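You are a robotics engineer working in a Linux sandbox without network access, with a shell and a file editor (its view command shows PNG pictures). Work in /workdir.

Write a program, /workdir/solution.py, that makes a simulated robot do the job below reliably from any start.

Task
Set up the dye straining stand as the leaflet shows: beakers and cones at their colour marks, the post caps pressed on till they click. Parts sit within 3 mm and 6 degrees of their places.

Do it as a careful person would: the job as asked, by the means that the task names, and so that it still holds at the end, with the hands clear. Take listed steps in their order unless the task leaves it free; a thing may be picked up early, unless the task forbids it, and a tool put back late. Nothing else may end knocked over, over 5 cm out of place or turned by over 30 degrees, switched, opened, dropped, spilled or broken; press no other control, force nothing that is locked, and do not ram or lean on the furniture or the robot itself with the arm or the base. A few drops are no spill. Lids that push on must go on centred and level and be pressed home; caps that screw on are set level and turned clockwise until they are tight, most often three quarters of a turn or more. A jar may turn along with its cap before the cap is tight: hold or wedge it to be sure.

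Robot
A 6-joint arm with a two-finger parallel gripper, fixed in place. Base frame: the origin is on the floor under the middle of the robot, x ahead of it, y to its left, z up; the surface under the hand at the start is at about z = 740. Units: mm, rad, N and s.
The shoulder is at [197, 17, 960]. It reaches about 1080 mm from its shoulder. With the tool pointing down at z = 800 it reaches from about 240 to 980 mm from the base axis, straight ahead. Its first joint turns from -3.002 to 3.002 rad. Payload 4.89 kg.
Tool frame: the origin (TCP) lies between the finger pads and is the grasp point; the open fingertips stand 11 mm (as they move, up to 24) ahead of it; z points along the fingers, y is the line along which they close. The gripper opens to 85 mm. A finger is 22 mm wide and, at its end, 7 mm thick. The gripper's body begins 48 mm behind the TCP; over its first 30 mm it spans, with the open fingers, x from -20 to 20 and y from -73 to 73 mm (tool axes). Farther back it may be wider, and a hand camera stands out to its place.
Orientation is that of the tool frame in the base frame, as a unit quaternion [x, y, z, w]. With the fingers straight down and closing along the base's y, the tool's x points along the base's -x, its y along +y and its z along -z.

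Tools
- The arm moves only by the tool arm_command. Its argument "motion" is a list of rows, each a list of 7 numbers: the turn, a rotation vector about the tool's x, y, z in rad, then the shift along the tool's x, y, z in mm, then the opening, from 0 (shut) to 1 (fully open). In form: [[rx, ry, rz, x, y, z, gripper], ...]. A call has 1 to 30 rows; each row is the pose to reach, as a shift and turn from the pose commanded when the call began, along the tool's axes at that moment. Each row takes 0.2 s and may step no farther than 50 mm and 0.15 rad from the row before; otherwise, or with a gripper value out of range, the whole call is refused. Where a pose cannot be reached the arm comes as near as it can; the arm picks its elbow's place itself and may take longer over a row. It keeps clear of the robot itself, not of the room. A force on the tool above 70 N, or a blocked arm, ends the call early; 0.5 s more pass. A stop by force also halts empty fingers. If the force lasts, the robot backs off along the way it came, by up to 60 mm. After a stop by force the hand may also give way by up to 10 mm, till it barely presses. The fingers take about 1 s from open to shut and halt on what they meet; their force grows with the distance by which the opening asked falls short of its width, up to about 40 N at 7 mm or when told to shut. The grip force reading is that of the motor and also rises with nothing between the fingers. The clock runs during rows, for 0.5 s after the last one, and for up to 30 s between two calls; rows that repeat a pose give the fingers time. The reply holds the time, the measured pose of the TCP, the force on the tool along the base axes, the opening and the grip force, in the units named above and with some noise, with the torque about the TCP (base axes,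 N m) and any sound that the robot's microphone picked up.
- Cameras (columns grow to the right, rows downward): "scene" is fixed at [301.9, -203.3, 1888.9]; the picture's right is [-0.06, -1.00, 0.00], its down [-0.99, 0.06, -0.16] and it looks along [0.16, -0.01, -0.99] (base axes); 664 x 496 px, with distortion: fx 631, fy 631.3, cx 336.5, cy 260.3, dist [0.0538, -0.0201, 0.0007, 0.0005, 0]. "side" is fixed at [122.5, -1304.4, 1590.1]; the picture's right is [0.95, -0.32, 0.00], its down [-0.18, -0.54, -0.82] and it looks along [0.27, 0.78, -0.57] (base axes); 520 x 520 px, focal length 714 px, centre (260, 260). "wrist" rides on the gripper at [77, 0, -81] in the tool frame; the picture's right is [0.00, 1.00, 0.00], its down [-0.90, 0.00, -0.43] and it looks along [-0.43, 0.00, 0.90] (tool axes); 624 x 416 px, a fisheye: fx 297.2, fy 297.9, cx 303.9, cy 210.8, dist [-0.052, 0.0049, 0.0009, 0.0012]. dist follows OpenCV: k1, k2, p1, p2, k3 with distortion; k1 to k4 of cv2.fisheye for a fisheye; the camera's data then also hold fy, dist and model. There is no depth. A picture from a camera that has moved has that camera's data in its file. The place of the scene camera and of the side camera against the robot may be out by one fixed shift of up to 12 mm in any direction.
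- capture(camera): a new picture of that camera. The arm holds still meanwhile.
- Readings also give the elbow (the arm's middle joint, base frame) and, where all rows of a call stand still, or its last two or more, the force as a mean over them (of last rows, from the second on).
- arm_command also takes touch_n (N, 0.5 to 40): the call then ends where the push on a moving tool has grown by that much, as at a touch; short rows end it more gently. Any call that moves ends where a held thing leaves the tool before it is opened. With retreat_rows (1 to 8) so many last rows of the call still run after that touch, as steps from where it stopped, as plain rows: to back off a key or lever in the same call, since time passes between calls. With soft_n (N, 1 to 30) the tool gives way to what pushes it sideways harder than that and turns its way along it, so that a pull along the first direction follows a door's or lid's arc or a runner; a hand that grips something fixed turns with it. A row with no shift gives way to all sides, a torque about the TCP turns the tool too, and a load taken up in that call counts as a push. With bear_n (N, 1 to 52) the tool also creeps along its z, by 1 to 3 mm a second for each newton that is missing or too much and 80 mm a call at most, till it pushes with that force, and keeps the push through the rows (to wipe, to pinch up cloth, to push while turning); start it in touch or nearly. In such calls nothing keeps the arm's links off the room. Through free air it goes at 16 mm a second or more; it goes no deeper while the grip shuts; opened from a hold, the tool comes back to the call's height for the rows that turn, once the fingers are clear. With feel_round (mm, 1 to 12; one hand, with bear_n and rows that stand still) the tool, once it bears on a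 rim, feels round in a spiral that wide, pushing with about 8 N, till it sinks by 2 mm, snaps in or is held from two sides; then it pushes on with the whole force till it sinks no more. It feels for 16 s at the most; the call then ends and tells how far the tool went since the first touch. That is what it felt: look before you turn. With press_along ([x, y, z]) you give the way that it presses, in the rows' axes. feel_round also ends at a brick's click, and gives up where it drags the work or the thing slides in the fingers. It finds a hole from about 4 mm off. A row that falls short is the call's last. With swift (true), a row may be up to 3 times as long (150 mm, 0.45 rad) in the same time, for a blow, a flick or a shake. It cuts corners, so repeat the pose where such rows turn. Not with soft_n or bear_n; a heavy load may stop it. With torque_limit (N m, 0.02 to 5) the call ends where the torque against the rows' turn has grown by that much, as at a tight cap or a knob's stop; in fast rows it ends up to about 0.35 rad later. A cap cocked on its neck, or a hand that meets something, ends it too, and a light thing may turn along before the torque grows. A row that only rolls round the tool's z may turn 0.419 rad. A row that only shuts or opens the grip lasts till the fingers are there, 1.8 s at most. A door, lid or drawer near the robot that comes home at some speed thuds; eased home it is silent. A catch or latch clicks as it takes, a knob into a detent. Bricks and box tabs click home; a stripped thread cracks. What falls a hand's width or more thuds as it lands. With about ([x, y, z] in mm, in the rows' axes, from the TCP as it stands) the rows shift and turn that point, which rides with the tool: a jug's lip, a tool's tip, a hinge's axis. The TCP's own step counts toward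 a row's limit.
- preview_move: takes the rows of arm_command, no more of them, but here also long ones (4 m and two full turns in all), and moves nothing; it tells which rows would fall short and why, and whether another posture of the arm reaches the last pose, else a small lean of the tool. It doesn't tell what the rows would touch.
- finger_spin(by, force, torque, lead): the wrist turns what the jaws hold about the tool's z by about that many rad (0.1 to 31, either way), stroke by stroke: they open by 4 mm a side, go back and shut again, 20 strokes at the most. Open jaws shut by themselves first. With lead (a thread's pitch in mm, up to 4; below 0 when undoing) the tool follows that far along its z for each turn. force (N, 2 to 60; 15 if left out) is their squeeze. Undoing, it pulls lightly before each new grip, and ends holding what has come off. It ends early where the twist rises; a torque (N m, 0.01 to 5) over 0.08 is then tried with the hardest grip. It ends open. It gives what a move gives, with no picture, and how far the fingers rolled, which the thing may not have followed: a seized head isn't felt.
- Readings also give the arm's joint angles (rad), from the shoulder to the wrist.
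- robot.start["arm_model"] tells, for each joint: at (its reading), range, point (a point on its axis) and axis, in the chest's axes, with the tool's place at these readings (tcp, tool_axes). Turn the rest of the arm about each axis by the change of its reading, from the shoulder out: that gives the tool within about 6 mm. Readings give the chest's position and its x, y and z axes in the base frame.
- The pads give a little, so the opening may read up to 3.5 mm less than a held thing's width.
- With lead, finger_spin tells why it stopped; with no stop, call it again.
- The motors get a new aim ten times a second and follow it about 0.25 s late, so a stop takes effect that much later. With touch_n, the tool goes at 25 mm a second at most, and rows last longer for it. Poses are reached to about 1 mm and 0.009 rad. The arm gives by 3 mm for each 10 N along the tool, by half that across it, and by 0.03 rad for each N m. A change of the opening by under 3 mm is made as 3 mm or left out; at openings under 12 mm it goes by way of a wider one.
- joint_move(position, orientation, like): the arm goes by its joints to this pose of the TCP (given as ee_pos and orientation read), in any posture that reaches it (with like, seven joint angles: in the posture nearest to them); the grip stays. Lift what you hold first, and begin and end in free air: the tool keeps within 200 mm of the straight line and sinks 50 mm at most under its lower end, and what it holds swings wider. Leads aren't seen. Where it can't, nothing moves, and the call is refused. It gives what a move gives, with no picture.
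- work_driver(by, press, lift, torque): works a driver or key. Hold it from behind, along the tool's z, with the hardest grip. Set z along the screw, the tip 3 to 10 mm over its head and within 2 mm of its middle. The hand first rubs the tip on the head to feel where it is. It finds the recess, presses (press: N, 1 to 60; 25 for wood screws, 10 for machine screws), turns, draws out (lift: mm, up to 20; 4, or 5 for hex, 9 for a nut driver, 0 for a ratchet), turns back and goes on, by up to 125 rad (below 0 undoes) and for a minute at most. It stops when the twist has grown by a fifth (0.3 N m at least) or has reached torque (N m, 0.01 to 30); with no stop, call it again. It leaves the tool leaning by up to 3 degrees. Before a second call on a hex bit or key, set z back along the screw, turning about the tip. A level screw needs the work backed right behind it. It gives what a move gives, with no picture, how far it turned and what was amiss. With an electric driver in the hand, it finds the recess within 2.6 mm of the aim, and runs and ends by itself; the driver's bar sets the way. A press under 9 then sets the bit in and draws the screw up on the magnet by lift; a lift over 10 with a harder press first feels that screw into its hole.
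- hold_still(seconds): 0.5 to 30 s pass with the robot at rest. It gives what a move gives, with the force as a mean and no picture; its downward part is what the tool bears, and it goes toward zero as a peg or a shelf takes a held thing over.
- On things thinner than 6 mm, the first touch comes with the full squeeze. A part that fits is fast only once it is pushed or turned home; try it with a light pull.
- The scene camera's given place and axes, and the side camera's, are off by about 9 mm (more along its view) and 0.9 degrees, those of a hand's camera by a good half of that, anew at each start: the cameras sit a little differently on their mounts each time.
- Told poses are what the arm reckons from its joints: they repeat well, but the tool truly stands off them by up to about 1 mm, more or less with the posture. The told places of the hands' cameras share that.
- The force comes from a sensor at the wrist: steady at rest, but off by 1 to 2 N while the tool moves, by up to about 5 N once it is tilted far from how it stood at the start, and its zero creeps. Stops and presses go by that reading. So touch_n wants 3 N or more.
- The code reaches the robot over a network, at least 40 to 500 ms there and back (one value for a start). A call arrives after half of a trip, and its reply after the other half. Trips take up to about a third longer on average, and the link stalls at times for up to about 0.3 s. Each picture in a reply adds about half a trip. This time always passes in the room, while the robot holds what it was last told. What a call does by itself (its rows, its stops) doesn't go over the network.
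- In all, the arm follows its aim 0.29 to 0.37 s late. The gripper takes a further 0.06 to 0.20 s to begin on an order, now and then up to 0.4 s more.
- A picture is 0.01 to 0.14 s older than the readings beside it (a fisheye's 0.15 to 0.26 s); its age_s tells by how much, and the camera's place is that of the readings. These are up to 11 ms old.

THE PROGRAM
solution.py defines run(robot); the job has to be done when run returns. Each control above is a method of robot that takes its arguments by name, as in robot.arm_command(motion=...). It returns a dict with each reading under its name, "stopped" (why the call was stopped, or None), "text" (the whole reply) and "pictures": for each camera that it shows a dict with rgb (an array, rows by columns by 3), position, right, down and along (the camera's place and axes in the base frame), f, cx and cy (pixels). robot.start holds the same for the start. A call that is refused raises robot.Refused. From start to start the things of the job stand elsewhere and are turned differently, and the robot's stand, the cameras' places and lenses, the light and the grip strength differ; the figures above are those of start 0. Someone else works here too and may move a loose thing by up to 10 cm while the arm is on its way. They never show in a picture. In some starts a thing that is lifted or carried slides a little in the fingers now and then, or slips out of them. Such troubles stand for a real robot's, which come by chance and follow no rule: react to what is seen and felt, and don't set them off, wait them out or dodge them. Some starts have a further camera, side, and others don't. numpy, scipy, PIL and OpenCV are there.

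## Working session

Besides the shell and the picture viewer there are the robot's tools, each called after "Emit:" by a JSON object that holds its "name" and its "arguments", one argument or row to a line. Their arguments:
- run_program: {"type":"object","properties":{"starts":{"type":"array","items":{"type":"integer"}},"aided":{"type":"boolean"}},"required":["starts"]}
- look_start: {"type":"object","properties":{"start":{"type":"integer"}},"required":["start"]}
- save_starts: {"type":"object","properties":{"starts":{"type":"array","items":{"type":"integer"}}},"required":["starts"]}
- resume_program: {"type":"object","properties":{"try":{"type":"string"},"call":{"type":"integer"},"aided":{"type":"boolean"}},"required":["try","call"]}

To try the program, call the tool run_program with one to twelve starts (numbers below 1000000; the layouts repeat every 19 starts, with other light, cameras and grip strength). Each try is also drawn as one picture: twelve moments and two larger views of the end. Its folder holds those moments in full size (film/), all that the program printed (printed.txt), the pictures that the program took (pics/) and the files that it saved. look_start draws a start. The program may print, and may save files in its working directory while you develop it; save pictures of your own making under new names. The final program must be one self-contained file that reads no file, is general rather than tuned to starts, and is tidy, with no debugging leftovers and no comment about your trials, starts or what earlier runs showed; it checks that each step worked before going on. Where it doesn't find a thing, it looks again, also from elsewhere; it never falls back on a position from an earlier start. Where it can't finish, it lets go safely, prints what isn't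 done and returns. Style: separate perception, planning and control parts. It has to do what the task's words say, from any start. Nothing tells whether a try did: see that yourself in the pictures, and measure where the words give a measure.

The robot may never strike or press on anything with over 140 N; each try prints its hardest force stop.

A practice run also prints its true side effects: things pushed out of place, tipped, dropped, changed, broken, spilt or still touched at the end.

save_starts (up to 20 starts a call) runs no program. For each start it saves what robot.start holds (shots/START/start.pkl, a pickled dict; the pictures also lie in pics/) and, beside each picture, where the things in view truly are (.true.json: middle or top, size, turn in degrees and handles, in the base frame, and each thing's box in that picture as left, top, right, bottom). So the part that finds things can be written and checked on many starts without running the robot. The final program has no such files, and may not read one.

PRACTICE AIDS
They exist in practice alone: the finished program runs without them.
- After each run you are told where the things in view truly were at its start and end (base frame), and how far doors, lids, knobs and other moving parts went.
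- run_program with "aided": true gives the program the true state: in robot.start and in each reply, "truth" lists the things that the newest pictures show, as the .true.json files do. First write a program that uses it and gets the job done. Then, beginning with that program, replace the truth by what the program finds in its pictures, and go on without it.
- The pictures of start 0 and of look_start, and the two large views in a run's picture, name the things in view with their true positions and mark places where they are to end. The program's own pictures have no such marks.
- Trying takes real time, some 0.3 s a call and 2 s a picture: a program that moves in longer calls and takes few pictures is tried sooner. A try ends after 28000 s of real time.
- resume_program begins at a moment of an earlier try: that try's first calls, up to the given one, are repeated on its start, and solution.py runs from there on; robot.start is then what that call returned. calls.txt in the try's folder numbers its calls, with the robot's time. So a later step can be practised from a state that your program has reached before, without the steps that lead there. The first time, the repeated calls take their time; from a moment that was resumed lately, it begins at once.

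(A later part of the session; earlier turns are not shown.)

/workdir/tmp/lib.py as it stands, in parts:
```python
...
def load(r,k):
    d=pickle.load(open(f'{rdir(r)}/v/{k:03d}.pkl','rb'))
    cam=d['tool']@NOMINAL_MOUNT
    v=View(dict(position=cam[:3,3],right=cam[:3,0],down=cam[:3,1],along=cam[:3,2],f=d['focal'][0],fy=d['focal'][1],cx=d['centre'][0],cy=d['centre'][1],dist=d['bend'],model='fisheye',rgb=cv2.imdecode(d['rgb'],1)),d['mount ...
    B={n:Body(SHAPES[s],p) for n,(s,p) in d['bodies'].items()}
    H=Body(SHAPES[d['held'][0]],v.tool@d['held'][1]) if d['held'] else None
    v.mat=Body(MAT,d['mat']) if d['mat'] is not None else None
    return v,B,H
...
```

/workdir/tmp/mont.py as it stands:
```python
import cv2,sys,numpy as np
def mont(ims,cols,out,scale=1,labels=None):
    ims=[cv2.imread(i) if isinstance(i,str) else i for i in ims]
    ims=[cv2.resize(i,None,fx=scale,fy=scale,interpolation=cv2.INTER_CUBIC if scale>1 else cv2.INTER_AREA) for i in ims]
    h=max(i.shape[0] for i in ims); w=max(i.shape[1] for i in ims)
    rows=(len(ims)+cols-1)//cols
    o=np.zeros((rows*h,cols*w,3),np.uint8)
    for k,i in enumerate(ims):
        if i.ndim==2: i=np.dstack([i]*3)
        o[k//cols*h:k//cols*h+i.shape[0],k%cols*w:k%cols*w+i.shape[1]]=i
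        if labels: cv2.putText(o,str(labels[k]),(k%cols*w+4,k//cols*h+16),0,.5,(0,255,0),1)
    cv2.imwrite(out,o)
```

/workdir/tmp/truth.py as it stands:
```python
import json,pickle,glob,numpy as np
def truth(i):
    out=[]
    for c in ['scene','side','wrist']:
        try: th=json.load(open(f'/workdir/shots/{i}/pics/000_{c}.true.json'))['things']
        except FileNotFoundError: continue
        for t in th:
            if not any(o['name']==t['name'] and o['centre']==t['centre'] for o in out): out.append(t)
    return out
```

```bash
cd /workdir; cat src/i_job.py; cat tmp/devtail.py
```

```text
# ======================================================================================
# Control: the job
# ======================================================================================

TABLE_HEIGHT = 740.0    # as the robot's description gives it, roughly
TRIES = 6               # for each step


class Setback(Exception):
    """A step went wrong in a way that a fresh try may mend."""


class Job:
    """Works through the leaflet, looking before and after each step."""

    def __init__(self, robot):
        self.arm, self.kinematics = Arm(robot), Kinematics(robot.start)
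        self.scene = self.planner = None
        self.stages = leaflet(COLOURS)
        self.held = None        # the part in the fingers, in the tool's frame
        self.held_view = None   # the last view in which it was measured
        self.origin = None      # the plan by which it was taken
        self.shunned = []       # tool poses at which a grip has failed

    @property
    def steps(self):
        return [step for stage in self.stages for step in stage]

    # Moving and looking

    def carried(self, tool):
        return [self.held.at(tool @ self.held.pose)] if self.held else []

    def gripping(self):
        hold = HOLDS[self.held.shape]
        return -(5.8 if hold.soft else 3.5) < self.arm.opening - hold.width < 2.5

    def move(self, *targets, **options):
        """Moves the arm, and notices if the held part is lost on the way."""
        arrived = self.arm.move(*targets, **options)
        if self.held and not self.gripping():
            fallen, self.held = self.carried(self.arm.measured)[0], None
            self.scene.add_fallen(fallen)
            raise Setback(f"the {fallen.shape.name} slipped out of the fingers")
        return arrived

    def way_to(self, target):
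        """A way for the tool. A part is not carried over the stand if the arm can take it round."""
        arm, planner = self.arm, self.planner
        if np.less(apart(arm.aim, target), (15, 12)).all():
            return [target]
        joints = arm.joints[self.kinematics.live]
        if self.held and (corners := planner.round_the_stand(arm.aim, target)):
            way = planner.route(arm.aim, joints, target, self.held, corners)
            if arm.could_follow(way):
                return way
        return planner.route(arm.aim, joints, target, self.held)

    def allowed(self, first, last):
        return self.arm.could_follow(self.way_to(first) + [last])

    def travel(self, target):
        return self.move(*self.way_to(target))

    def look_from(self, place, height, yaw=0.0, pitch=5.0):
        """A view from above a place, or from as near to there as the arm reaches."""
        inward = unit((self.scene.base.middle - place) * (1, 1, 0))
        self.arm.grip = FULL_OPENING
        for k in range(8):
            target = pointing_down(*(place + 30 * k * inward)[:2], self.scene.level + height, yaw, pitch)
            target[2, 3] = max(target[2, 3], self.planner.safe_height(target, None))
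            target = self.kinematics.eased(target)
            if self.kinematics.solve(target) is not None and self.allowed(target, target):
                self.travel(target)
                break
        return self.arm.look()

    # Taking stock

    def find_stand(self):
        """Finds the base, and learns from several views of it how the camera sits on the hand."""
        arm, level = self.arm, TABLE_HEIGHT + MAT_HEIGHT
        height = level + 320
        arm.grip = FULL_OPENING
        arm.move(shift(z=max(height - arm.aim[2, 3], 0)) @ arm.aim)
        for bearing, reach in product((-33, 0, -60, 30), (530, 680, 400)):
            arm.move(self.kinematics.eased(pointing_down(*apply(turn(Z, bearing), reach * X)[:2], height)))
            views = [arm.look()]
            base = find_base(views[0], level)
            if base:
                break
        else:
            raise Setback("the stand's base was not found")
        self.scene = Scene(base)
        self.planner = Planner(self.kinematics, self.scene, self.allowed)
        for yaw, pitch in ((0, -18), (0, 25), (80, 0), (-90, 0)):
            target = self.kinematics.eased(pointing_down(*base.middle[:2], self.scene.level + 190, yaw, pitch))
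            if self.kinematics.solve(target) is not None:
                self.travel(target)
                views.append(arm.look())
        arm.mount, base = calibrate(base, views)
        colours = read_marks(base, views)
        self.stages = leaflet(colours)
        base = Body(make_base([CUES[colour] for colour in colours]), base.pose)
        arm.mount, base = calibrate(base, views)
        self.scene = self.planner.scene = Scene(base)
        return views[0]

    def survey(self, overview=None):
        """Looks along the table till every part has been seen."""
        scene = self.scene
        for forward, sideways, yaw in ((-45, (-390, -195, 0, 195, 390), 0), (60, (480, 290, 90, -90, -290, -480), -25),
                                       (-130, (-480, -290, -90, 90, 290, 480), 25)):
            views = [self.look_from(scene.base.middle + (forward, y, 0), 260, yaw) for y in sideways]
            if scene.mat is None and overview:
                scene.find_mat([overview] + views)
            if not scene.add_parts(self.steps, views) or not scene.add_parts(self.steps, views, thorough=True):
                return

    def seek(self, name):
        """Looks for a loose part round about where it was. Tells whether it was found."""
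        place, views = self.scene.bodies[name].middle, []
        for offset, yaw in (((0, 0, 0), 0), ((0, 90, 0), -50), ((0, -90, 0), 50), ((90, 0, 0), 0), ((-110, 0, 0), 0)):
            views.append(self.look_from(place + offset, 240, yaw))
            if self.scene.locate(name, views[-3:], thorough=len(views) > 1):
                return True
        return False

    def study(self, name):
        """Measures a loose part closely from three sides. One that has gone is looked for all over the table."""
        scene = self.scene
        for _ in range(2):
            if scene.grades[name] == GUESSED and not self.seek(name):
                break
            body = scene.bodies[name]
            height = body.top - scene.level + 80
            if scene.study(name, [self.look_from(body.middle, height, yaw) for yaw in (-100, 0, 100)]):
                return
            scene.grades[name] = GUESSED
        del scene.bodies[name]
        self.survey()

    def clear_doubts(self, shape):
        """Makes sure of the parts that have got away, and of the doubtful ones of that shape."""
        scene = self.scene
        if not scene.loose(shape):
            self.survey()
        for _ in range(2):
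            for name in scene.loose():
                if scene.grades[name] == GUESSED or scene.bodies[name].shape is shape and scene.in_doubt(name):
                    self.study(name)

    # Picking up

    def choose(self, step):
        """A loose part for the step and a plan for it: straight to its seat if that can be."""
        scene = self.scene
        self.clear_doubts(step.shape)
        names = sorted(scene.loose(step.shape), key=scene.urgency)
        for name in names:
            if plan := self.planner.seating(name, scene.seat(step), self.shunned):
                return name, plan, True
            if plan := self.planner.regrip(name, scene.seat(step), self.shunned):
                return name, plan, False
        for name in names:
            scene.grades[name] = GUESSED
        raise Setback(f"no {step.shape.name} was found that the hand can take")

    def approach(self, name, plan):
        """Stops above the part and measures it. Tells whether the plan still holds."""
        scene, body = self.scene, self.scene.bodies[name]
        self.arm.grip = FULL_OPENING
        if not self.travel(backed_off(plan.start @ plan.grip, body)):
            self.shunned.append(plan.start @ plan.grip)
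            raise Setback(f"the arm did not get to the {body.shape.name}")
        view = self.arm.look()
        scene.review(view, spared=name)
        if not scene.stayed(name, view) and not scene.locate(name, [view]):
            scene.grades[name] = GUESSED
        if scene.in_doubt(name):
            return False
        body = scene.bodies[name]
        start = like_pose(body, plan.start)
        distance, turning = apart(start, plan.start)
        plan.start, hand = start, Hand(plan.opening, HOLDS[body.shape].width)
        cost = self.planner.cost(start @ plan.grip, body, hand, scene.others(name))
        return distance < 12 and turning < 8 and cost < DEAREST

    def grasp(self, name, plan):
        arm, body = self.arm, self.scene.bodies[name]
        tool = plan.start @ plan.grip
        back = backed_off(tool, body)
        arm.grip = plan.opening
        arm.move(*[back] * 4)
        if arm.move(tool, step=5, touch_n=4) or apart(arm.aim, tool)[0] < 2.5:
            sunk = apply(inverse(tool), arm.measured[:3, 3])[2]
            arm.set_grip(HOLDS[body.shape].width - 8)
            self.held, self.held_view, self.origin = body.at(shift(z=-sunk) @ inverse(plan.grip)), None, plan
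            if self.gripping():
                del self.scene.bodies[name]
                self.watch_held()
                return
            self.held = None
            arm.set_grip(plan.opening)
        self.shunned.append(tool)
        self.scene.grades[name] = GUESSED
        arm.move(back, step=15)
        raise Setback(f"the fingers did not close on the {body.shape.name}")

    # Setting down

    def watch_held(self):
        """A view in which the held part has been measured anew."""
        view, hold = self.arm.look(), HOLDS[self.held.shape]
        squash = min(self.arm.opening / hold.width, 1) if hold.soft else 1
        sighting = fit_held(self.carried(view.tool)[0], view, self.scene.others(), squash, self.held_view)
        if sighting.support > 0.4:
            self.held = self.held.at(inverse(view.tool) @ sighting.body.pose)
        if sighting.support > 0.4 or not self.held_view:
            self.held_view = view
        return view

    def holding_at(self, at, rise=0.0):
        """The tool's pose that puts the held part at a pose, or that far above it."""
        return shift(z=rise) @ at @ inverse(self.held.pose)

    def let_go(self, opening):
        """Opens the fingers and backs away. Returns the name of the part, which is loose again."""
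        arm, body = self.arm, self.carried(self.arm.measured)[0]
        self.held = None
        arm.set_grip(opening)
        arm.move(backed_off(arm.aim, body), step=14)
        return self.scene.add(body, GUESSED)

    def set_down(self, goal, opening):
        """Sets the held part on the mat, softly."""
        self.move(shift(z=40) @ self.arm.aim, step=14)
        self.travel(self.holding_at(goal, 35))
        self.watch_held()
        if self.move(self.holding_at(goal, 30), self.holding_at(goal, 8), step=5, touch_n=5):
            self.move(self.holding_at(goal, -4), step=1, touch_n=3)
        return self.let_go(opening)

    def hover(self, step, goal, rise):
        """Takes the held part to that height over the mouth of its seat: up first, then across, then down."""
        target = self.holding_at(goal, step.entry + rise)
        climb = target[2, 3] - self.arm.aim[2, 3]
        corner = shift(z=climb) @ self.arm.aim if climb > 0 else shift(z=-climb) @ target
        if not self.move(corner, target, step=5, touch_n=6):
            raise Setback(f"the {step.name} could not be brought over its place")

    def line_up(self, step, goal, views):
        """Brings the held part just above its seat, going by pictures of both. Returns the seat."""
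        scene = self.scene
        for _ in range(4):
            views[1:] = [self.watch_held()]
            held = self.carried(views[-1].tool)
            scene.fit_stand(views, held)
            for name in step.holders:
                if name in scene.seated:
                    scene.fit_seated(name, views, held)
            goal = like_pose(Body(step.shape, scene.seat(step)), goal)
            self.hover(step, goal, 7)
            if np.less(apart(self.arm.aim, views[-1].tool), (1.5, 0.6)).all():
                break
        return goal

    def carry(self, step, goal):
        """Takes the held part to the stand and looks at both. A flat part is held aside, or it would hide the stand."""
        self.move(shift(z=60) @ self.arm.aim, step=15)
        target = self.holding_at(goal, step.entry + 45)
        if step.shape.flat:
            target = shift(*(60 * self.planner.front)) @ target
            target[2, 3] = self.planner.safe_height(target, self.held)
            target = self.kinematics.eased(target)
        if not self.travel(target):
            raise Setback(f"the {step.name} could not be carried to the stand")
        view = self.watch_held()
        self.scene.review(view, self.carried(view.tool))
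        self.scene.fit_stand([view], self.carried(view.tool))
        return view

    def insert(self, step, goal):
        """Lowers the held part into its seat, and tries a little to each side where it comes to rest too high."""
        views = [self.carry(step, goal)]
        goal = like_pose(Body(step.shape, self.scene.seat(step)), goal)
        if apart(self.arm.aim, self.holding_at(goal, step.entry + 45))[0] > 15:
            self.travel(self.holding_at(goal, step.entry + 45))
        self.hover(step, goal, 7)
        for miss in (0 * X, X, -X, Y, -Y, 2 * X, -2 * X):
            goal = self.line_up(step, goal, views)
            aim = goal @ pose(1.2 * miss)
            if self.move(self.holding_at(aim, step.entry + 3), step=4, touch_n=5):
                self.move(self.holding_at(aim, -3), step=1.5, touch_n=5)
            if self.settled(step, goal):
                return
            self.move(shift(z=step.entry + 7 - self.height_over(goal)) @ self.arm.aim, step=5)
        raise Setback(f"the {step.name} would not go into its place")

    def height_over(self, goal):
        return misfit(self.carried(self.arm.measured)[0], goal)[1]

    def settled(self, step, goal):
        """Whether the held part is down in its seat; a cap is pressed home for that."""
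        self.watch_held()
        if step.shape is CAP:
            return self.height_over(goal) < 10 and self.press_cap()
        if 2 < self.height_over(goal) < step.entry - 1:
            self.arm.bear(9, 6, soft_n=2)
            self.watch_held()
        return self.height_over(goal) < 3

    def press_cap(self):
        """Presses the cap on, harder if need be. Tells whether it clicked."""
        arm, start = self.arm, self.arm.aim
        for force in (32, 44):
            arm.heard = ""
            arm.bear(force, 8)
            clicked = "snap" in arm.heard or "click" in arm.heard
            arm.move(shift(z=arm.aim[2, 3] - start[2, 3]) @ start, step=1)
            if clicked:
                return True
        return False

    def verify(self, step, name):
        """Checks by sight that the part is in its seat. A cap that has clicked is fast, and must not be pulled at."""
        arm, scene, views = self.arm, self.scene, []
        arm.set_grip(FULL_OPENING)
        above = arm.aim
        for rise, aside in ((0, 0), (20, 35), (20, -35)):
            if views:
                arm.move(shift(z=rise) @ above @ shift(y=aside))
            views.append(arm.look())
            scene.fit_stand(views)
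            if scene.sits(name, step, views) or step.shape is CAP:
                scene.count_in(name, step, views)
                return
        raise Setback(f"the {step.name} does not sit in its place")

    # The whole job

    def attempt(self, step):
        for _ in range(8):
            name, plan, final = self.choose(step)
            if self.approach(name, plan):
                self.grasp(name, plan)
                if final:
                    self.insert(step, plan.goal)
                    self.verify(step, self.let_go(plan.opening))
                    return
                self.set_down(plan.goal, plan.opening)
        raise Setback(f"the {step.name} could not be taken the right way up")

    def put_back(self):
        """Frees the hand of a part that could not be seated."""
        while self.held:
            try:
                self.set_down(self.origin.start, self.origin.opening)
            except Setback as setback:
                print(f"Setback: {setback}.")

    def undone(self, steps):
        return [step for step in steps if self.scene is None or step.name not in self.scene.seated]

    def build(self):
        """Goes through the stages in their order. Within one, a step that has failed twice waits for the others."""
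        failures = Counter()
        while steps := next(filter(None, map(self.undone, self.stages)), None):
            step = min(steps, key=lambda step: failures[step.name] // 2)
            if failures[step.name] == TRIES:
                return
            try:
                self.attempt(step)
            except Setback as setback:
                print(f"Setback: {setback}.")
                failures[step.name] += 1
                self.put_back()
                self.inspect()
            else:
                if not self.undone(self.steps):
                    self.inspect()

    def inspect(self):
        """Looks the stand over. A part that has left its seat is struck off, to be looked for and fitted again."""
        scene, views = self.scene, []
        missed = [name for name in scene.seated if scene.bodies[name].shape is not CAP]
        for x, yaw in ((-90, 0), (90, 0), (-60, 60), (60, -60)):
            if missed:
                views.append(self.look_from(apply(scene.base.pose, (x, 0, 0)), 270, yaw))
            if missed and len(views) % 2 == 0:
                scene.fit_stand(views)
                missed = [name for name in missed if scene.has_left(name, views[-2:])]
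        for name in missed:
            print(f"Setback: the {name} is no longer seen in its place.")
            del scene.seated[name]
            scene.add(scene.bodies.pop(name), GUESSED)

    def run(self):
        try:
            self.survey(self.find_stand())
            self.build()
        except (Setback, self.arm.robot.Refused) as trouble:
            print(f"Gave up: {trouble}.")
            self.put_back()
        self.arm.move(shift(z=60) @ self.arm.aim)
        undone = ", ".join(step.name for step in self.undone(self.steps))
        print(f"Not done: {undone}." if undone else "The stand is set up.")


def run(robot):
    Job(robot).run()


# ---- development logging ----
import pickle, traceback, functools, os
np.set_printoptions(precision=2, suppress=True, linewidth=190)
class _D: views=[]; truth=None; calls=0; log=None; job=None; n=0; t0=time.time()
def dprint(*a):
    if _D.log is None: _D.log=open('dev.txt','w',buffering=1)
    print(*a,file=_D.log)
def _p(at): return '(%.1f %.1f %.1f | yaw %.1f tilt %.1f)'%(*at[:3,3],heading(at[:3,0]),angle(at[:3,2],Z))
def _wrap(cls,name,after=None,before=None):
    f=getattr(cls,name)
    @functools.wraps(f)
    def g(*a,**k):
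        b=before(*a,**k) if before else None
        r=f(*a,**k)
        if after: after(r,b,*a,**k)
        return r
    setattr(cls,name,g)
def _look(v,b,arm):
    j=_D.job; _D.n+=1; _D.views=_D.views[-1:]+[v]
    os.makedirs('v',exist_ok=True)
    d=dict(truth=_D.truth,rgb=cv2.imencode('.png',v.rgb)[1],tool=v.tool,mount=v.mount,opening=v.opening,focal=v.focal,centre=v.centre,bend=v.bend,
           bodies={n:(x.shape.name,x.pose) for n,x in j.scene.bodies.items()} if j.scene else {},held=(j.held.shape.name,j.held.pose) if j.held else None,mat=j.scene.mat.pose if j.scene and j.scene.mat else None)
    pickle.dump(d,open('v/%03d.pkl'%_D.n,'wb'))
    dprint('   look',_D.n,'t=%.0f'%arm.reading['time'],'aim-view',(b[:3,3]-v.tool[:3,3]),'%.2f'%apart(b,v.tool)[1])
_wrap(Arm,'look',_look,lambda arm:arm.aim.copy())
def _send(r,b,arm,poses,**o):
    txt=[l for l in arm.reading['text'].split('\n') if l.split(':')[0] not in ('time','ee_pos','orientation','force','moment','opening','grasp_force','joint angles','elbow',"joints allow a turn about the tool's z of",'chest position','chest axes')]
    txt=[l for l in txt if not l.startswith('mean force')]
    js=[j for j in map(_D.job.kinematics.reach,poses[::2]+poses[-1:]) if j is not None]
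    if js and min(j[1] for j in js)<-.2: txt.append('SHOULDER %.2f'%min(j[1] for j in js))
    if o or not r or txt:
        dprint('   send',len(poses),{k:v for k,v in o.items() if k!='press_along'},'ok' if r else 'NOT','short',poses[-1][:3,3]-arm.measured[:3,3],'F',arm.force,'op',arm.opening,' '.join(txt).replace('the force on the tool changed by as much as was asked; the commanded pose now lies on the row\'s line, as far along as the tool got','TOUCH')[:260])
_wrap(Arm,'send',_send)
def _step(j,s):
    _D.drop=None
    dprint('STEP',s.name,'t=%.0f real=%.0f call=%d'%(j.arm.reading['time'],time.time()-_D.t0,_D.calls))
    pickle.dump(dict(bodies={n:(x.shape.name,x.pose) for n,x in j.scene.bodies.items()},seated=list(j.scene.seated),mat=j.scene.mat.pose,level=j.scene.level,mount=j.arm.mount,aim=j.arm.aim,bias=j.arm.bias,grip=j.arm.grip,reading={k:v for k,v in j.arm.reading.items() if k!='truth'},model=_D.model),open('state%d.pkl'%_D.calls,'wb'))
_wrap(Job,'attempt',before=_step)
def _insp(r,b,j):
    dprint('  inspect',[(n,round(s.support,2),s.count) for n in j.scene.seated for s in [fit(j.scene.bodies[n],_D.views[-2:],j.scene.others(n),(1,1,1),(.5,.5,1),(3,2))]])
_wrap(Job,'inspect',_insp)
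class _Robot:
    def __init__(s,r): s.r=r; s.start=dict(r.start); s.Refused=r.Refused
    def __getattr__(s,n):
        def f(**k):
            if time.time()-_D.t0>2300: raise SystemExit('practice time is up')
            _D.calls+=1; r=getattr(s.r,n)(**k)
            if n=='capture' and r.get('truth'):
                t=r['truth']; _D.truth=t['things'] if isinstance(t,dict) else t
            return r
        return f
def _resume(j,d):
    S={s.name:s for s in [RACK,make_base([CUES[c] for c in COLOURS]),POST,PLATE,BRIDGE,SIEVE,CAP,PESTLE,*BEAKERS.values(),*CONES.values()]}
    B={n:Body(S[s],p) for n,(s,p) in d['bodies'].items()}
    j.scene=sc=Scene(B['base']); sc.bodies=B; sc.mat=Body(MAT,d['mat']); sc.level=d['level']; sc.table=sc.level-MAT_HEIGHT
    sc.seated={s.name:s for st in j.stages for s in st if s.name in d['seated']}
    j.planner=Planner(j.kinematics,sc,j.allowed)
    for k in ('mount','aim','bias','grip','reading'): setattr(j.arm,k,d[k])
    sc.grades={n:SEEN for n in B}; sv=j.survey; j.find_stand=lambda:'resumed'; j.survey=lambda o=None:None if isinstance(o,str) else sv(o)
_wrap(Job,'choose',lambda r,b,j,s:dprint('  plan',r[0],'final' if r[2] else 'REGRIP',_p(r[1].start),'lean %.0f/%.0f yaw %.0f/%.0f open %.0f'%(lean(r[1].start@r[1].grip),lean(r[1].goal@r[1].grip),heading(-(r[1].start@r[1].grip)[:3,0]),heading(-(r[1].goal@r[1].grip)[:3,0]),r[1].opening)))
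_wrap(Scene,'locate',lambda r,b,s,n,v,*a,**k:dprint('  locate',n,r,_p(s.bodies[n].pose),'moved',s.bodies[n].middle-b,'sup %.2f'%fit(s.bodies[n],v,s.others(n),(.01,)*3,(.01,)*3,(2,)).support),lambda s,n,v,*a,**k:s.bodies[n].middle)
def _tr(b):
    if not _D.truth: return ''
    t=min(_D.truth,key=lambda t:np.linalg.norm(t['centre']-b.middle)); return 'TRUE %s err %s tilt %s'%(t['name'],b.middle-t['centre'],t['tilt'])
_wrap(Scene,'study',lambda r,b,s,n,v:dprint('  study',n,r,_p(s.bodies[n].pose),'moved',s.bodies[n].middle-b,'sup %.2f'%fit(s.bodies[n],v,s.others(n),(.01,)*3,(.01,)*3,(2,)).support,_tr(s.bodies[n])),lambda s,n,v:s.bodies[n].middle)
_wrap(Scene,'stayed',lambda r,b,s,n,v:s.grades[n]==STUDIED and dprint('  stayed',r,'sup %.2f'%fit(s.bodies[n],[v],s.others(n),(1,1,.5),(.5,)*3,(3,2)).support))
def _rev(r,b,s,*a,**k):
    for n,x in b.items():
        if x is not s.bodies[n]: dprint('  REVIEW moved',n,s.bodies[n].middle-x.middle)
_wrap(Scene,'review',_rev,lambda s,*a,**k:dict(s.bodies))
_wrap(Scene,'add_parts',lambda r,b,s,*a,**k:dprint('  parts missing',[x.name for x in r],'mat',s.mat is not None,[(n,round(angle(x.axis,Z))) for n,x in s.bodies.items() if angle(x.axis,Z)>1]))
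_wrap(Scene,'fit_stand',lambda r,b,s,*a:dprint('    stand',r,s.base.pose[:3,3]-b[:3,3],'%.2f'%apart(b,s.base.pose)[1]),lambda s,*a:s.base.pose)
_wrap(Scene,'fit_seated',lambda r,b,s,n,*a:dprint('    seated',n,s.bodies[n].pose[:3,3]-b[:3,3],'rel',apply(inverse(s.base.pose@s.seated[n].seat),s.bodies[n].pose[:3,3])),lambda s,n,*a:s.bodies[n].pose)
_wrap(Job,'grasp',lambda r,b,j,*a:dprint('  grasped op',j.arm.opening,'of',HOLDS[j.held.shape].width,'gf',j.arm.reading['grasp_force']))
_fit_held=fit_held
def fit_held(held,view,others,*a):
    r=_fit_held(held,view,others,*a); R=view.tool[:3,:3]
    dprint('    held sup %.2f n %d'%(r.support,r.count),'d',R.T@(r.body.middle-held.middle),'rot',np.degrees(R.T@rotation_vector(r.body.pose@inverse(held.pose))),'' if a[1] else 'FRESH')
    if _D.truth:
        t=min(_D.truth,key=lambda t:np.linalg.norm(t['centre']-r.body.middle))
        dprint('    TRUE',t['name'],'in tool',apply(inverse(view.tool),t['centre']),'err',R.T@(r.body.middle-t['centre']),'tilt',t['tilt'],'est %.1f'%angle(r.body.axis,Z))
    return r
_steadiness=steadiness
def steadiness(*a):
    r=_steadiness(*a)
    if r<.6: dprint('    STEADINESS %.2f'%r)
    return r
_D.drop=None; _D.rng=None; _D.dropped=set()
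def _carry(j,step,goal):
    cfg=eval(open('/workdir/drops.txt').read()) if os.path.exists('/workdir/drops.txt') else {}
    _D.rng=_D.rng or np.random.default_rng(int(abs(j.scene.base.pose[:3,3].sum())*1e4)%2**31)
    if step.name not in _D.dropped and _D.rng.random()<cfg.get(step.shape.name.split()[-1],0):
        far=np.linalg.norm((j.arm.aim-goal)[:2,3])
        _D.drop=4 if _D.rng.random()<.1 else 6+int(_D.rng.random()*(far/36+3))
    _D.dropped.add(step.name)
def _carried(*a): _D.drop=None
_wrap(Job,'carry',_carried,_carry)
_send0=Arm.send
def _dsend(arm,poses,**o):
    if _D.drop is None: return _send0(arm,poses,**o)
    if _D.drop>=len(poses): _D.drop-=len(poses); return _send0(arm,poses,**o)
    k,_D.drop=_D.drop,None; poses=poses[:k+2]; poses=poses+[poses[-1]]*2; m=arm.motion(poses)
    for row in m[k:]: row[6]=(arm.opening+12)/85
    arm.reading=arm.robot.arm_command(motion=m[:30]); arm.aim=arm.measured
    dprint('INDUCED drop at',arm.aim[:3,3],'heard' in arm.reading['text']); return False
Arm.send=_dsend
_misfit=misfit
def misfit(body,seat):
    r=_misfit(body,seat); dprint('    misfit',np.array(r)); return r
_run=run
def run(robot):
    init=Job.__init__
    robot=_Robot(robot); state=None
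    if robot.start.get('time',0)>1 or 'arm_model' not in robot.start or 'time' not in robot.start:
        state=pickle.load(open(open('/workdir/resume.txt').read().strip(),'rb')); robot.start.update(state['model']); robot.start.update(state['reading'])
    _D.model={k:robot.start[k] for k in ('arm_model','chest position','chest axes')}
    def patched(self,robot):
        init(self,robot); _D.job=self
        if state: _resume(self,state)
    Job.__init__=patched
    ex=Setback.__init__
    def sb(self,*a): dprint('SETBACK',*a); ex(self,*a)
    Setback.__init__=sb
    try: _run(robot)
    except Exception: dprint(traceback.format_exc()); raise
    finally: dprint('TRUTH',[(t['name'],t['foot_top_z']) for t in _D.truth or []]); dprint('END real=%.0f'%(time.time()-_D.t0),time.strftime('%X',time.gmtime(_D.t0)))
```

```bash
cd /workdir; cat tmp/lib.py tmp/ed.py tmp/t26.py tmp/show.py; ls runs | tail -30; grep -h -c "leant" runs/012*/dev.txt runs/015*/dev.txt
```

```text
import sys,pickle,time,glob
sys.path.insert(0,'/workdir/tmp')
src=''.join(open(f).read() for f in sorted(glob.glob('/workdir/src/*.py')))
open('/workdir/tmp/sol.py','w').write(src)
from sol import *
import sol
from mont import mont
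from truth import truth
np.set_printoptions(precision=2,suppress=True,linewidth=170)
def draw(view,bodies,others=(),zoom=1,crop=None,reach=2):
    im=cv2.resize(view.rgb[:,:,::-1],None,fx=zoom,fy=zoom,interpolation=cv2.INTER_CUBIC)
    for b in bodies:
        t=Trace(b,view,[o for o in others if o is not b])
        if len(t.place)<4: continue
        place,across,scale,off,w=t.match(b.pose,reach)
        for p,o,ww in zip(view.project(place),off,w):
            good=ww/(1+o**4)>.4
            cv2.circle(im,tuple(np.round(((p+.5)*zoom-.5)*8).astype(int)),5,(0,255,0) if good else (0,0,255),-1,cv2.LINE_AA,3)
    if crop is not None:
        c=view.project(crop[0])*zoom; r=int(crop[1]*zoom)
        im=cv2.getRectSubPix(im,(2*r,2*r),tuple(map(float,c)))
    return im
SHAPES={s.name:s for s in [RACK,make_base([CUES[c] for c in COLOURS]),POST,PLATE,BRIDGE,SIEVE,CAP,PESTLE,*BEAKERS.values(),*CONES.values()]}
def rdir(r): return sorted(glob.glob(f'/workdir/runs/*{r}'))[-1]
def load(r,k):
    d=pickle.load(open(f'{rdir(r)}/v/{k:03d}.pkl','rb'))
    cam=d['tool']@NOMINAL_MOUNT
    v=View(dict(position=cam[:3,3],right=cam[:3,0],down=cam[:3,1],along=cam[:3,2],f=d['focal'][0],fy=d['focal'][1],cx=d['centre'][0],cy=d['centre'][1],dist=d['bend'],model='fisheye',rgb=cv2.imdecode(d['rgb'],1)),d['mount'],d['opening'])
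    B={n:Body(SHAPES[s],p) for n,(s,p) in d['bodies'].items()}
    H=Body(SHAPES[d['held'][0]],v.tool@d['held'][1]) if d['held'] else None
    v.mat=Body(MAT,d['mat']) if d['mat'] is not None else None
    return v,B,H
def scene_of(v,B):
    sc=Scene(B['base']); sc.bodies=dict(B); sc.grades={n:SEEN for n in B}; sc.mat=v.mat
    steps={s.name:s for st in leaflet(COLOURS) for s in st}
    sc.seated={n:steps[n] for n in B if n in steps}
    return sc
def state(r,call):
    d=pickle.load(open(f'{rdir(r)}/state{call}.pkl','rb'))
    B={n:Body(SHAPES[s],p) for n,(s,p) in d['bodies'].items()}
    sc=Scene(B['base']); sc.bodies=B; sc.mat=Body(MAT,d['mat']); sc.level=d['level']; sc.table=sc.level-MAT_HEIGHT
    steps={s.name:s for st in leaflet(COLOURS) for s in st}
    sc.seated={n:steps[n] for n in d['seated']}; sc.grades={n:SEEN for n in B}
    kin=Kinematics(d['model'])
    return sc,Planner(kin,sc,lambda a,b:True),steps,d
def P(at): return '(%.1f %.1f %.1f | yaw %.1f tilt %.1f)'%(*at[:3,3],heading(at[:3,0]),angle(at[:3,2],Z))
def sub(path, old, new):
    s=open('/workdir/'+path).read(); assert s.count(old)==1,(path,old[:60],s.count(old)); open('/workdir/'+path,'w').write(s.replace(old,new))
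def span(path, a, b, new):
    s=open('/workdir/'+path).read(); i=s.index(a); j=s.index(b,i) if b else len(s); open('/workdir/'+path,'w').write(s[:i]+new+s[j:])
from lib import *
ims=[]
def add(R,ks,name,kb,z=3,h=52):
    b=load(R,kb)[1]; b=b[name]
    for k in ks:
        v,B,H=load(R,k); o=[x for n,x in B.items() if n!=name]
        s=fit(b,[v],o,(1,1,1),(.5,.5,.5),(3,2)); print(R,k,'%.2f'%s.support,s.count)
        ims.append(np.vstack([draw(v,[],o,z,(b.middle,h)),draw(v,[s.body],o,z,(b.middle,h))]))
add('015_start33',(91,92,93),'loose yellow beaker 0',91)
L=[l for l in open(rdir('015_start3')+'/dev.txt')][198:204]; print(L)
add('015_start3',(63,64,65),'loose pink beaker 0',64)
cv2.imwrite('a.png',np.hstack(ims))
from lib import *
r=sys.argv[1]; ks=[int(k) for k in sys.argv[2].split(',')]; z=float(sys.argv[3]) if len(sys.argv)>3 else 1; raw=len(sys.argv)>4
ims=[]
for k in ks:
    v,B,H=load(r,k); bs=list(B.values())+([H] if H else [])
    ims.append(draw(v,[] if raw else bs,bs,z)[:,int(50*z):int(560*z)])
mont(ims,min(len(ims),max(1,int(1600/(510*z)))),'/workdir/tmp/a.png',1,ks)
011_start5
011_start6
011_start7
011_start8
011_start9
012_start15
012_start17
012_start18
012_start19
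012_start20
012_start22
012_start26
012_start27
012_start28
012_start30
012_start31
012_start33
013_start1
013_start2
013_start3
013_start33
013_start4
013_start5
014_start3
015_start2
015_start3
015_start33
015_start4
015_start5
015_start8
0
0
0
0
0
3
0
0
0
0
0
0
0
138
0
0
0
1
```

```bash
cd /workdir; grep -n "leant" runs/01[2-5]*/dev.txt | cut -c1-330 | head -40; grep -n "SHOULDER" runs/015*/dev.txt | cut -c1-200 | awk '{print $1,$NF}' | head -60
```

```text
runs/012_start22/dev.txt:10:   send 7 {} ok short [ 1.14 -0.29 -0.47] F [-0.3 -0.4  0.3] op 85.2 the upper arm leant on something, up to 15 N
runs/012_start22/dev.txt:15:   send 22 {} ok short [-0.66  0.12  0.03] F [-0.4  0.3 -0.1] op 85.2 the upper arm leant on something, up to 14 N
runs/012_start22/dev.txt:23:   send 30 {} ok short [ 0.37 -0.18 -0.39] F [ 0.  0. -1.] op 58.0 the upper arm leant on something, up to 14 N
runs/013_start3/dev.txt:10:   send 7 {} ok short [-0.63 -0.11 -0.3 ] F [-0.2 -0.3 -0.6] op 85.3 the upper arm leant on something, up to 16 N
runs/013_start3/dev.txt:15:   send 22 {} ok short [ 0.3  -0.21  0.68] F [-0.5 -0.1  0. ] op 85.3 the upper arm leant on something, up to 15 N
runs/013_start3/dev.txt:23:   send 30 {} NOT short [  69.8  -170.29   86.89] F [ 0.3  0.3 -1.3] op 58.0 the upper arm leant on something, up to 24 N stops so far: 1 stopped in row 3: the arm was blocked; the commanded pose is now the measured one
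runs/013_start3/dev.txt:25:   send 3 {} ok short [0.1 0.1 1.2] F [ 0.5 -0.4 -1.6] op 58.0 the upper arm leant on something, up to 11 N stops so far: 1
runs/013_start3/dev.txt:26:   send 7 {} ok short [-0.4   0.23  0.76] F [ 0.6 -0.1 -0.5] op 58.0 the upper arm leant on something, up to 6 N stops so far: 1
runs/013_start3/dev.txt:36:   send 18 {} ok short [-0.09  0.48 -0.9 ] F [ 0.1  0.2 -0.8] op 85.3 the upper arm leant on something, up to 13 N stops so far: 1
runs/013_start3/dev.txt:39:   send 16 {} ok short [-0.   -0.41  0.95] F [-0.4 -0.2  0. ] op 85.3 the upper arm leant on something, up to 6 N stops so far: 1
runs/013_start3/dev.txt:41:   send 16 {} ok short [ 0.6   1.09 -0.27] F [-0.1  0.1 -0.1] op 85.3 the upper arm leant on something, up to 4 N stops so far: 1
runs/013_start3/dev.txt:43:   send 16 {} ok short [-0.07 -0.2  -0.23] F [-0.4  0.  -0.1] op 85.3 the upper arm leant on something, up to 4 N stops so far: 1
runs/013_start3/dev.txt:47:   send 6 {} ok short [-0.36  0.71 -0.16] F [-0.1 -0.1  0.1] op 85.3 the upper arm leant on something, up to 8 N stops so far: 1
runs/013_start3/dev.txt:58:   send 30 {} ok short [1.27 0.49 0.47] F [-0.5  0.2 -0.3] op 58.0 the upper arm leant on something, up to 29 N stops so far: 1
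runs/013_start3/dev.txt:138:   send 24 {} ok short [ 1.95 -0.28  0.81] F [-0.5  0.2 -0.4] op 22.0 the upper arm leant on something, up to 16 N stops so far: 1
runs/013_start3/dev.txt:177:   send 12 {} ok short [0.45 0.48 0.44] F [-0.6 -0.2 -0.3] op 47.5 the upper arm leant on something, up to 4 N stops so far: 1
runs/013_start3/dev.txt:217:   send 18 {} ok short [-0.1   0.69  0.92] F [-0.8 -0.5 -0.3] op 47.2 the upper arm leant on something, up to 9 N stops so far: 1
runs/014_start3/dev.txt:12:[ 386.  -60. 1009.] 10 True [-0.56 -0.37  0.    2.19  1.75  1.62 -0.56] [-66.9, 88.2, 1356.0] ['the upper arm leant on something, up to 13 N']
runs/014_start3/dev.txt:13:[ 386.  -20. 1009.] 10 True [-0.46 -0.39  0.    2.2   1.73  1.61 -0.46] [-81.1, 76.9, 1354.1] ['the upper arm leant on something, up to 9 N']
runs/014_start3/dev.txt:14:[ 386.   20. 1009.] 10 True [-0.34 -0.39  0.    2.2   1.73  1.6  -0.34] [-89.0, 60.0, 1354.1] ['the upper arm leant on something, up to 7 N']
runs/014_start3/dev.txt:16:[ 386. -194. 1009.] 10 True [-0.85 -0.24  0.    2.11  1.81  1.64 -0.85] [-0.0, 80.0, 1373.0] ['the upper arm leant on something, up to 9 N']
runs/014_start3/dev.txt:17:[ 386.    0. 1009.] 42 True [-0.39 -0.39  0.    2.2   1.73  1.61 -0.39] [-86.0, 69.0, 1353.0] ['the upper arm leant on something, up to 14 N']
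runs/014_start3/dev.txt:18:[ 386. -194. 1009.] 42 True [-0.86 -0.24  0.    2.11  1.81  1.64 -0.85] [0.1, 79.9, 1372.9] ['the upper arm leant on something, up to 10 N']
runs/014_start3/dev.txt:19:[ 386.    0. 1009.] 25 True [-0.4  -0.39  0.    2.2   1.73  1.61 -0.39] [-86.1, 69.0, 1353.0] ['the upper arm leant on something, up to 14 N']
runs/014_start3/dev.txt:20:[386.   0. 980.] 10 True [-0.4  -0.36  0.    2.26  1.82  1.6  -0.4 ] [-76.9, 66.0, 1357.1] ['the upper arm leant on something, up to 7 N']
runs/014_start3/dev.txt:21:[386.   0. 950.] 10 True [-0.4  -0.33  0.    2.32  1.91  1.6  -0.4 ] [-64.0, 60.0, 1361.8] ['the upper arm leant on something, up to 10 N']
runs/014_start3/dev.txt:27:[ 386.    0. 1009.] 42 True [-0.4  -0.39  0.    2.2   1.73  1.6  -0.4 ] [-87.0, 70.0, 1352.9] ['the upper arm leant on something, up to 11 N']
runs/015_start3/dev.txt:211:   send 15 {} ok short [ 0.15  0.11 -0.56] F [-0.4  0.5 -1.1] op 85.3 the upper arm leant on something, up to 12 N SHOULDER -0.83
runs/015_start3/dev.txt:214:   send 28 {} ok short [ 0.4  -0.58  0.05] F [-0.7  0.2 -0.6] op 85.3 the upper arm leant on something, up to 12 N SHOULDER -0.84
runs/015_start3/dev.txt:240:   send 15 {} ok short [-1.22 -0.17 -0.21] F [-1.   0.2 -1. ] op 85.3 the upper arm leant on something, up to 13 N SHOULDER -0.84
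runs/015_start3/dev.txt:243:   send 29 {} ok short [1.03 0.42 0.33] F [-0.8  0.  -1.4] op 85.3 the upper arm leant on something, up to 16 N SHOULDER -0.83
runs/015_start3/dev.txt:270:   send 15 {} ok short [-0.42 -0.15  0.03] F [-1.1  0.8 -1.5] op 85.3 the upper arm leant on something, up to 11 N SHOULDER -0.84
runs/015_start3/dev.txt:273:   send 28 {} ok short [-0.87 -0.17 -2.65] F [-1.6  0.3 -1.3] op 85.3 the upper arm leant on something, up to 17 N SHOULDER -0.83
runs/015_start3/dev.txt:299:   send 14 {} ok short [0.46 0.76 0.91] F [-0.9  1.1 -1.6] op 85.3 the upper arm leant on something, up to 15 N SHOULDER -0.83
runs/015_start3/dev.txt:302:   send 28 {} ok short [-0.36 -0.22 -0.98] F [-1.8  0.7 -1.8] op 85.3 the upper arm leant on something, up to 12 N SHOULDER -0.83
runs/015_start3/dev.txt:329:   send 15 {} NOT short [-24.02  -0.24   1.99] F [-1.3  1.4 -2.8] op 85.3 the upper arm leant on something, up to 19 N stops so far: 1 stopped in row 12: the arm was blocked; the commanded pose is now the measured one SHOULDER -0.83
runs/015_start3/dev.txt:332:   send 23 {} ok short [ 0.45 -0.5   0.52] F [-1.9  1.4 -1.5] op 85.3 the upper arm leant on something, up to 9 N stops so far: 1 SHOULDER -0.30
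runs/015_start3/dev.txt:373:   send 14 {} NOT short [-19.69  -0.1    0.34] F [-2.1  0.6 -2. ] op 85.3 the upper arm leant on something, up to 21 N stops so far: 2 stopped in row 11: the arm was blocked; the commanded pose is now the measured one SHOULDER -0.83
runs/015_start3/dev.txt:376:   send 23 {} ok short [-0.28 -0.44  0.5 ] F [-1.1  0.6 -1.6] op 85.3 the upper arm leant on something, up to 9 N stops so far: 2 SHOULDER -0.31
runs/015_start3/dev.txt:420:   send 14 {} NOT short [-19.95  -0.08   1.3 ] F [-1.8  0.4 -1.8] op 85.3 the upper arm leant on something, up to 17 N stops so far: 3 stopped in row 11: the arm was blocked; the commanded pose is now the measured one SHOULDER -0.83
runs/015_start3/dev.txt:211: -0.83
runs/015_start3/dev.txt:214: -0.84
runs/015_start3/dev.txt:240: -0.84
runs/015_start3/dev.txt:243: -0.83
runs/015_start3/dev.txt:270: -0.84
runs/015_start3/dev.txt:273: -0.83
runs/015_start3/dev.txt:299: -0.83
runs/015_start3/dev.txt:302: -0.83
runs/015_start3/dev.txt:329: blocke
runs/015_start3/dev.txt:332: -0.30
runs/015_start3/dev.txt:373: blocke
runs/015_start3/dev.txt:376: -0.31
runs/015_start3/dev.txt:420: blocke
runs/015_start3/dev.txt:423: -0.31
runs/015_start3/dev.txt:464: blocke
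runs/015_start3/dev.txt:467: -0.31
runs/015_start3/dev.txt:511: blocke
runs/015_start3/dev.txt:514: -0.31
runs/015_start3/dev.txt:555: blocke
runs/015_start3/dev.txt:558: -0.31
runs/015_start3/dev.txt:602: -0.83
runs/015_start3/dev.txt:605: -0.84
runs/015_start3/dev.txt:646: blocke
runs/015_start3/dev.txt:649: -0.26
runs/015_start3/dev.txt:693: blocke
runs/015_start3/dev.txt:696: -0.26
runs/015_start3/dev.txt:737: -0.83
runs/015_start3/dev.txt:740: -0.82
runs/015_start3/dev.txt:784: blocke
runs/015_start3/dev.txt:787: -0.24
runs/015_start3/dev.txt:836: -0.83
runs/015_start3/dev.txt:839: -0.84
runs/015_start3/dev.txt:1121: N
runs/015_start3/dev.txt:1182: N
runs/015_start3/dev.txt:1255: s
runs/015_start3/dev.txt:1258: st
runs/015_start3/dev.txt:1260: st
runs/015_start3/dev.txt:1262: st
runs/015_start3/dev.txt:1264: stops
runs/015_start3/dev.txt:1266: stops
runs/015_start3/dev.txt:1269: stops
runs/015_start3/dev.txt:1271: stops
runs/015_start3/dev.txt:1273: stops
runs/015_start3/dev.txt:1277: stops
runs/015_start3/dev.txt:1279: st
runs/015_start3/dev.txt:1281: st
runs/015_start3/dev.txt:1287: stops
runs/015_start3/dev.txt:1289: st
runs/015_start3/dev.txt:1291: st
runs/015_start3/dev.txt:1297: stops
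runs/015_start3/dev.txt:1299: st
runs/015_start3/dev.txt:1301: st
runs/015_start3/dev.txt:1305: far:
runs/015_start33/dev.txt:1: -0.21
runs/015_start5/dev.txt:147: -0.21
runs/015_start5/dev.txt:811: -0.85
runs/015_start5/dev.txt:813: -0.85
runs/015_start5/dev.txt:815: -0.85
runs/015_start5/dev.txt:818: -0.85
runs/015_start5/dev.txt:821: -0.77
```

```bash
cd /workdir; cat runs/014_start3/dev.txt | cut -c1-200; grep -n -B6 -A2 "leant" runs/015_start8/dev.txt | cut -c1-260; sed -n 205,216p runs/015_start3/dev.txt | cut -c1-220; python3 - <<'E'
import pickle
d=pickle.load(open('/workdir/shots/3/start.pkl','rb'))
print(d['arm_model']); print(d['chest position'],d['joint angles'],d['elbow'])
E
ls shots | head -50 | tr '\n' ' '
```

```text
[ 600. -300. 1100.] 42 True [-0.73  0.27  0.    1.38  1.64  1.57 -0.73] [148.0, -69.1, 1370.2] []
[ 600. -300. 1100.] 42 False [-0.7   1.07  0.    0.06  0.25  1.63 -2.92] [349.1, -236.2, 1163.8] []
[ 600. -300. 1100.] 42 False [-0.7   1.08  0.    0.04  0.23  1.63 -2.92] [351.0, -237.0, 1158.9] []
[ 600. -300. 1100.] 42 False [-0.74  1.06  0.    0.09  0.23  1.54 -2.95] [339.3, -246.0, 1166.0] []
[ 600. -300. 1100.] 42 True [-0.73  0.27  0.    1.38  1.64  1.57 -1.78] [148.0, -69.0, 1370.0] []
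[ 386. -300. 1009.] 42 True [-1.01 -0.08  0.    1.98  1.86  1.64 -1.01] [49.2, 30.9, 1383.9] []
[ 386. -260. 1009.] 10 True [-0.96 -0.14  0.    2.04  1.84  1.64 -0.96] [31.9, 52.2, 1381.0] []
[ 386. -220. 1009.] 10 True [-0.9  -0.2   0.    2.08  1.83  1.64 -0.9 ] [12.9, 71.2, 1375.9] []
[ 386. -180. 1009.] 10 True [-0.83 -0.26  0.    2.12  1.8   1.64 -0.83] [-8.0, 84.9, 1371.0] []
[ 386. -140. 1009.] 10 True [-0.75 -0.31  0.    2.15  1.78  1.63 -0.75] [-29.0, 92.8, 1365.1] []
[ 386. -100. 1009.] 10 True [-0.66 -0.34  0.    2.18  1.76  1.62 -0.66] [-48.9, 94.0, 1359.9] []
[ 386.  -60. 1009.] 10 True [-0.56 -0.37  0.    2.19  1.75  1.62 -0.56] [-66.9, 88.2, 1356.0] ['the upper arm leant on something, up to 13 N']
[ 386.  -20. 1009.] 10 True [-0.46 -0.39  0.    2.2   1.73  1.61 -0.46] [-81.1, 76.9, 1354.1] ['the upper arm leant on something, up to 9 N']
[ 386.   20. 1009.] 10 True [-0.34 -0.39  0.    2.2   1.73  1.6  -0.34] [-89.0, 60.0, 1354.1] ['the upper arm leant on something, up to 7 N']
[ 386.   60. 1009.] 10 True [-0.22 -0.37  0.    2.19  1.73  1.59 -0.22] [-90.3, 40.9, 1356.1] []
[ 386. -194. 1009.] 10 True [-0.85 -0.24  0.    2.11  1.81  1.64 -0.85] [-0.0, 80.0, 1373.0] ['the upper arm leant on something, up to 9 N']
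[ 386.    0. 1009.] 42 True [-0.39 -0.39  0.    2.2   1.73  1.61 -0.39] [-86.0, 69.0, 1353.0] ['the upper arm leant on something, up to 14 N']
[ 386. -194. 1009.] 42 True [-0.86 -0.24  0.    2.11  1.81  1.64 -0.85] [0.1, 79.9, 1372.9] ['the upper arm leant on something, up to 10 N']
[ 386.    0. 1009.] 25 True [-0.4  -0.39  0.    2.2   1.73  1.61 -0.39] [-86.1, 69.0, 1353.0] ['the upper arm leant on something, up to 14 N']
[386.   0. 980.] 10 True [-0.4  -0.36  0.    2.26  1.82  1.6  -0.4 ] [-76.9, 66.0, 1357.1] ['the upper arm leant on something, up to 7 N']
[386.   0. 950.] 10 True [-0.4  -0.33  0.    2.32  1.91  1.6  -0.4 ] [-64.0, 60.0, 1361.8] ['the upper arm leant on something, up to 10 N']
[386.   0. 920.] 10 True [-0.4  -0.28  0.    2.38  2.01  1.6  -0.4 ] [-47.2, 53.0, 1368.0] []
[386.   0. 890.] 10 True [-0.4  -0.23  0.    2.44  2.13  1.6  -0.4 ] [-25.0, 44.0, 1374.0] []
[386.   0. 860.] 10 True [-0.4  -0.15  0.    2.48  2.24  1.6  -0.4 ] [1.9, 32.0, 1380.0] []
[386.   0. 830.] 10 True [-0.4  -0.07  0.    2.52  2.37  1.6  -0.4 ] [36.0, 18.2, 1384.0] []
[386.   0. 800.] 10 True [-0.4   0.03  0.    2.56  2.51  1.6  -0.4 ] [75.9, 1.0, 1385.2] []
[ 386.    0. 1009.] 42 True [-0.4  -0.39  0.    2.2   1.73  1.6  -0.4 ] [-87.0, 70.0, 1352.9] ['the upper arm leant on something, up to 11 N']
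331-   look 99 t=686 aim-view [-0.07 -0.25 -0.46] 0.25
332-   look 100 t=690 aim-view [-0.08 -0.5   0.66] 0.31
333-  study loose teal beaker 0 True (471.4 -43.5 771.9 | yaw 11.2 tilt 90.0) moved [-0.17  0.03  0.05] sup 0.66 TRUE teal beaker err [ 0.74 -1.08 -1.11] tilt 90
334-  plan loose teal beaker 0 REGRIP (471.4 -43.5 771.9 | yaw -78.8 tilt 90.0) lean 54/36 yaw 101/-15 open 62
335-   look 101 t=696 aim-view [ 0.59  0.79 -0.18] 0.23
336-  stayed True sup 0.66
337:   send 16 {'touch_n': 4} ok short [-0.17  0.03  0.4 ] F [-1.7  1.3 -1. ] op 62.4 the upper arm leant on something, up to 7 N
338-   look 102 t=704 aim-view [ 0.07 -0.63  0.41] 0.18
339-    held sup 0.71 n 76 d [2.04 0.11 0.  ] rot [-0.03  0.    0.02] FRESH
   look 66 t=502 aim-view [-0.53  0.19 -0.19] 0.19
  locate loose pink beaker 0 False (308.8 -153.9 806.8 | yaw 174.3 tilt 180.0) moved [0. 0. 0.] sup 0.29
   look 67 t=517 aim-view [ 1.08 -0.73  0.43] 0.39
  locate loose pink beaker 0 False (308.8 -153.9 806.8 | yaw 174.3 tilt 180.0) moved [0. 0. 0.] sup 0.39
   look 68 t=534 aim-view [ 0.65 -0.09 -0.16] 0.50
  locate loose pink beaker 0 False (308.8 -153.9 806.8 | yaw 174.3 tilt 180.0) moved [0. 0. 0.] sup 0.47
   send 15 {} ok short [ 0.15  0.11 -0.56] F [-0.4  0.5 -1.1] op 85.3 the upper arm leant on something, up to 12 N SHOULDER -0.83
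   look 69 t=554 aim-view [-0.3  -0.03 -0.65] 0.24
  locate loose pink beaker 0 False (308.8 -153.9 806.8 | yaw 174.3 tilt 180.0) moved [0. 0. 0.] sup 0.49
   send 28 {} ok short [ 0.4  -0.58  0.05] F [-0.7  0.2 -0.6] op 85.3 the upper arm leant on something, up to 12 N SHOULDER -0.84
   look 70 t=573 aim-view [ 0.53 -0.85 -0.07] 0.21
   look 71 t=576 aim-view [0.25 0.65 0.54] 0.38
{'at': [-0.64472, 0.1021, 0.0, 1.76366, 1.86785, 1.57132, -0.64368], 'range': [[-2.96706, 2.96706], [-1.65806, 1.95477], [0.0, 0.0], [0.03491, 2.86234], [-1.15192, 4.76475], [-2.96706, 2.96706], [-3.05433, 3.05433]], 'point': [[60.0, 0.0, 0.0], [142.9, 110.3, 0.0], [142.9, 110.3, 0.0], [98.8, -20.4, 422.8], [398.6, -245.9, 308.8], [474.9, -144.4, 308.8], [555.0, -204.6, 209.0]], 'axis': [[0.0, 0.0, 1.0], [0.601, 0.7992, 0.0], [0.0, 0.0, 0.0], [0.601, 0.7992, 0.0], [-0.601, -0.7992, 0.0], [-0.7992, 0.601, -0.0022], [0.0015, -0.0017, -1.0]], 'slides': [False, False, False, False, False, False, False], 'tcp': [555.2, -204.9, 67.0], 'tool_axes': [[-1.0, 0.0011, -0.0015], [0.0011, 1.0, -0.0017], [0.0015, -0.0017, -1.0]]}
[-0.0, 0.0, 960.0] [-0.644, 0.101, 0.0, 1.765, 1.868, 1.571, -0.644] [98.8, -20.0, 1382.9]
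0 1 10 11 12 13 14 15 16 17 18 2 3 4 5 6 7 8 9 
```

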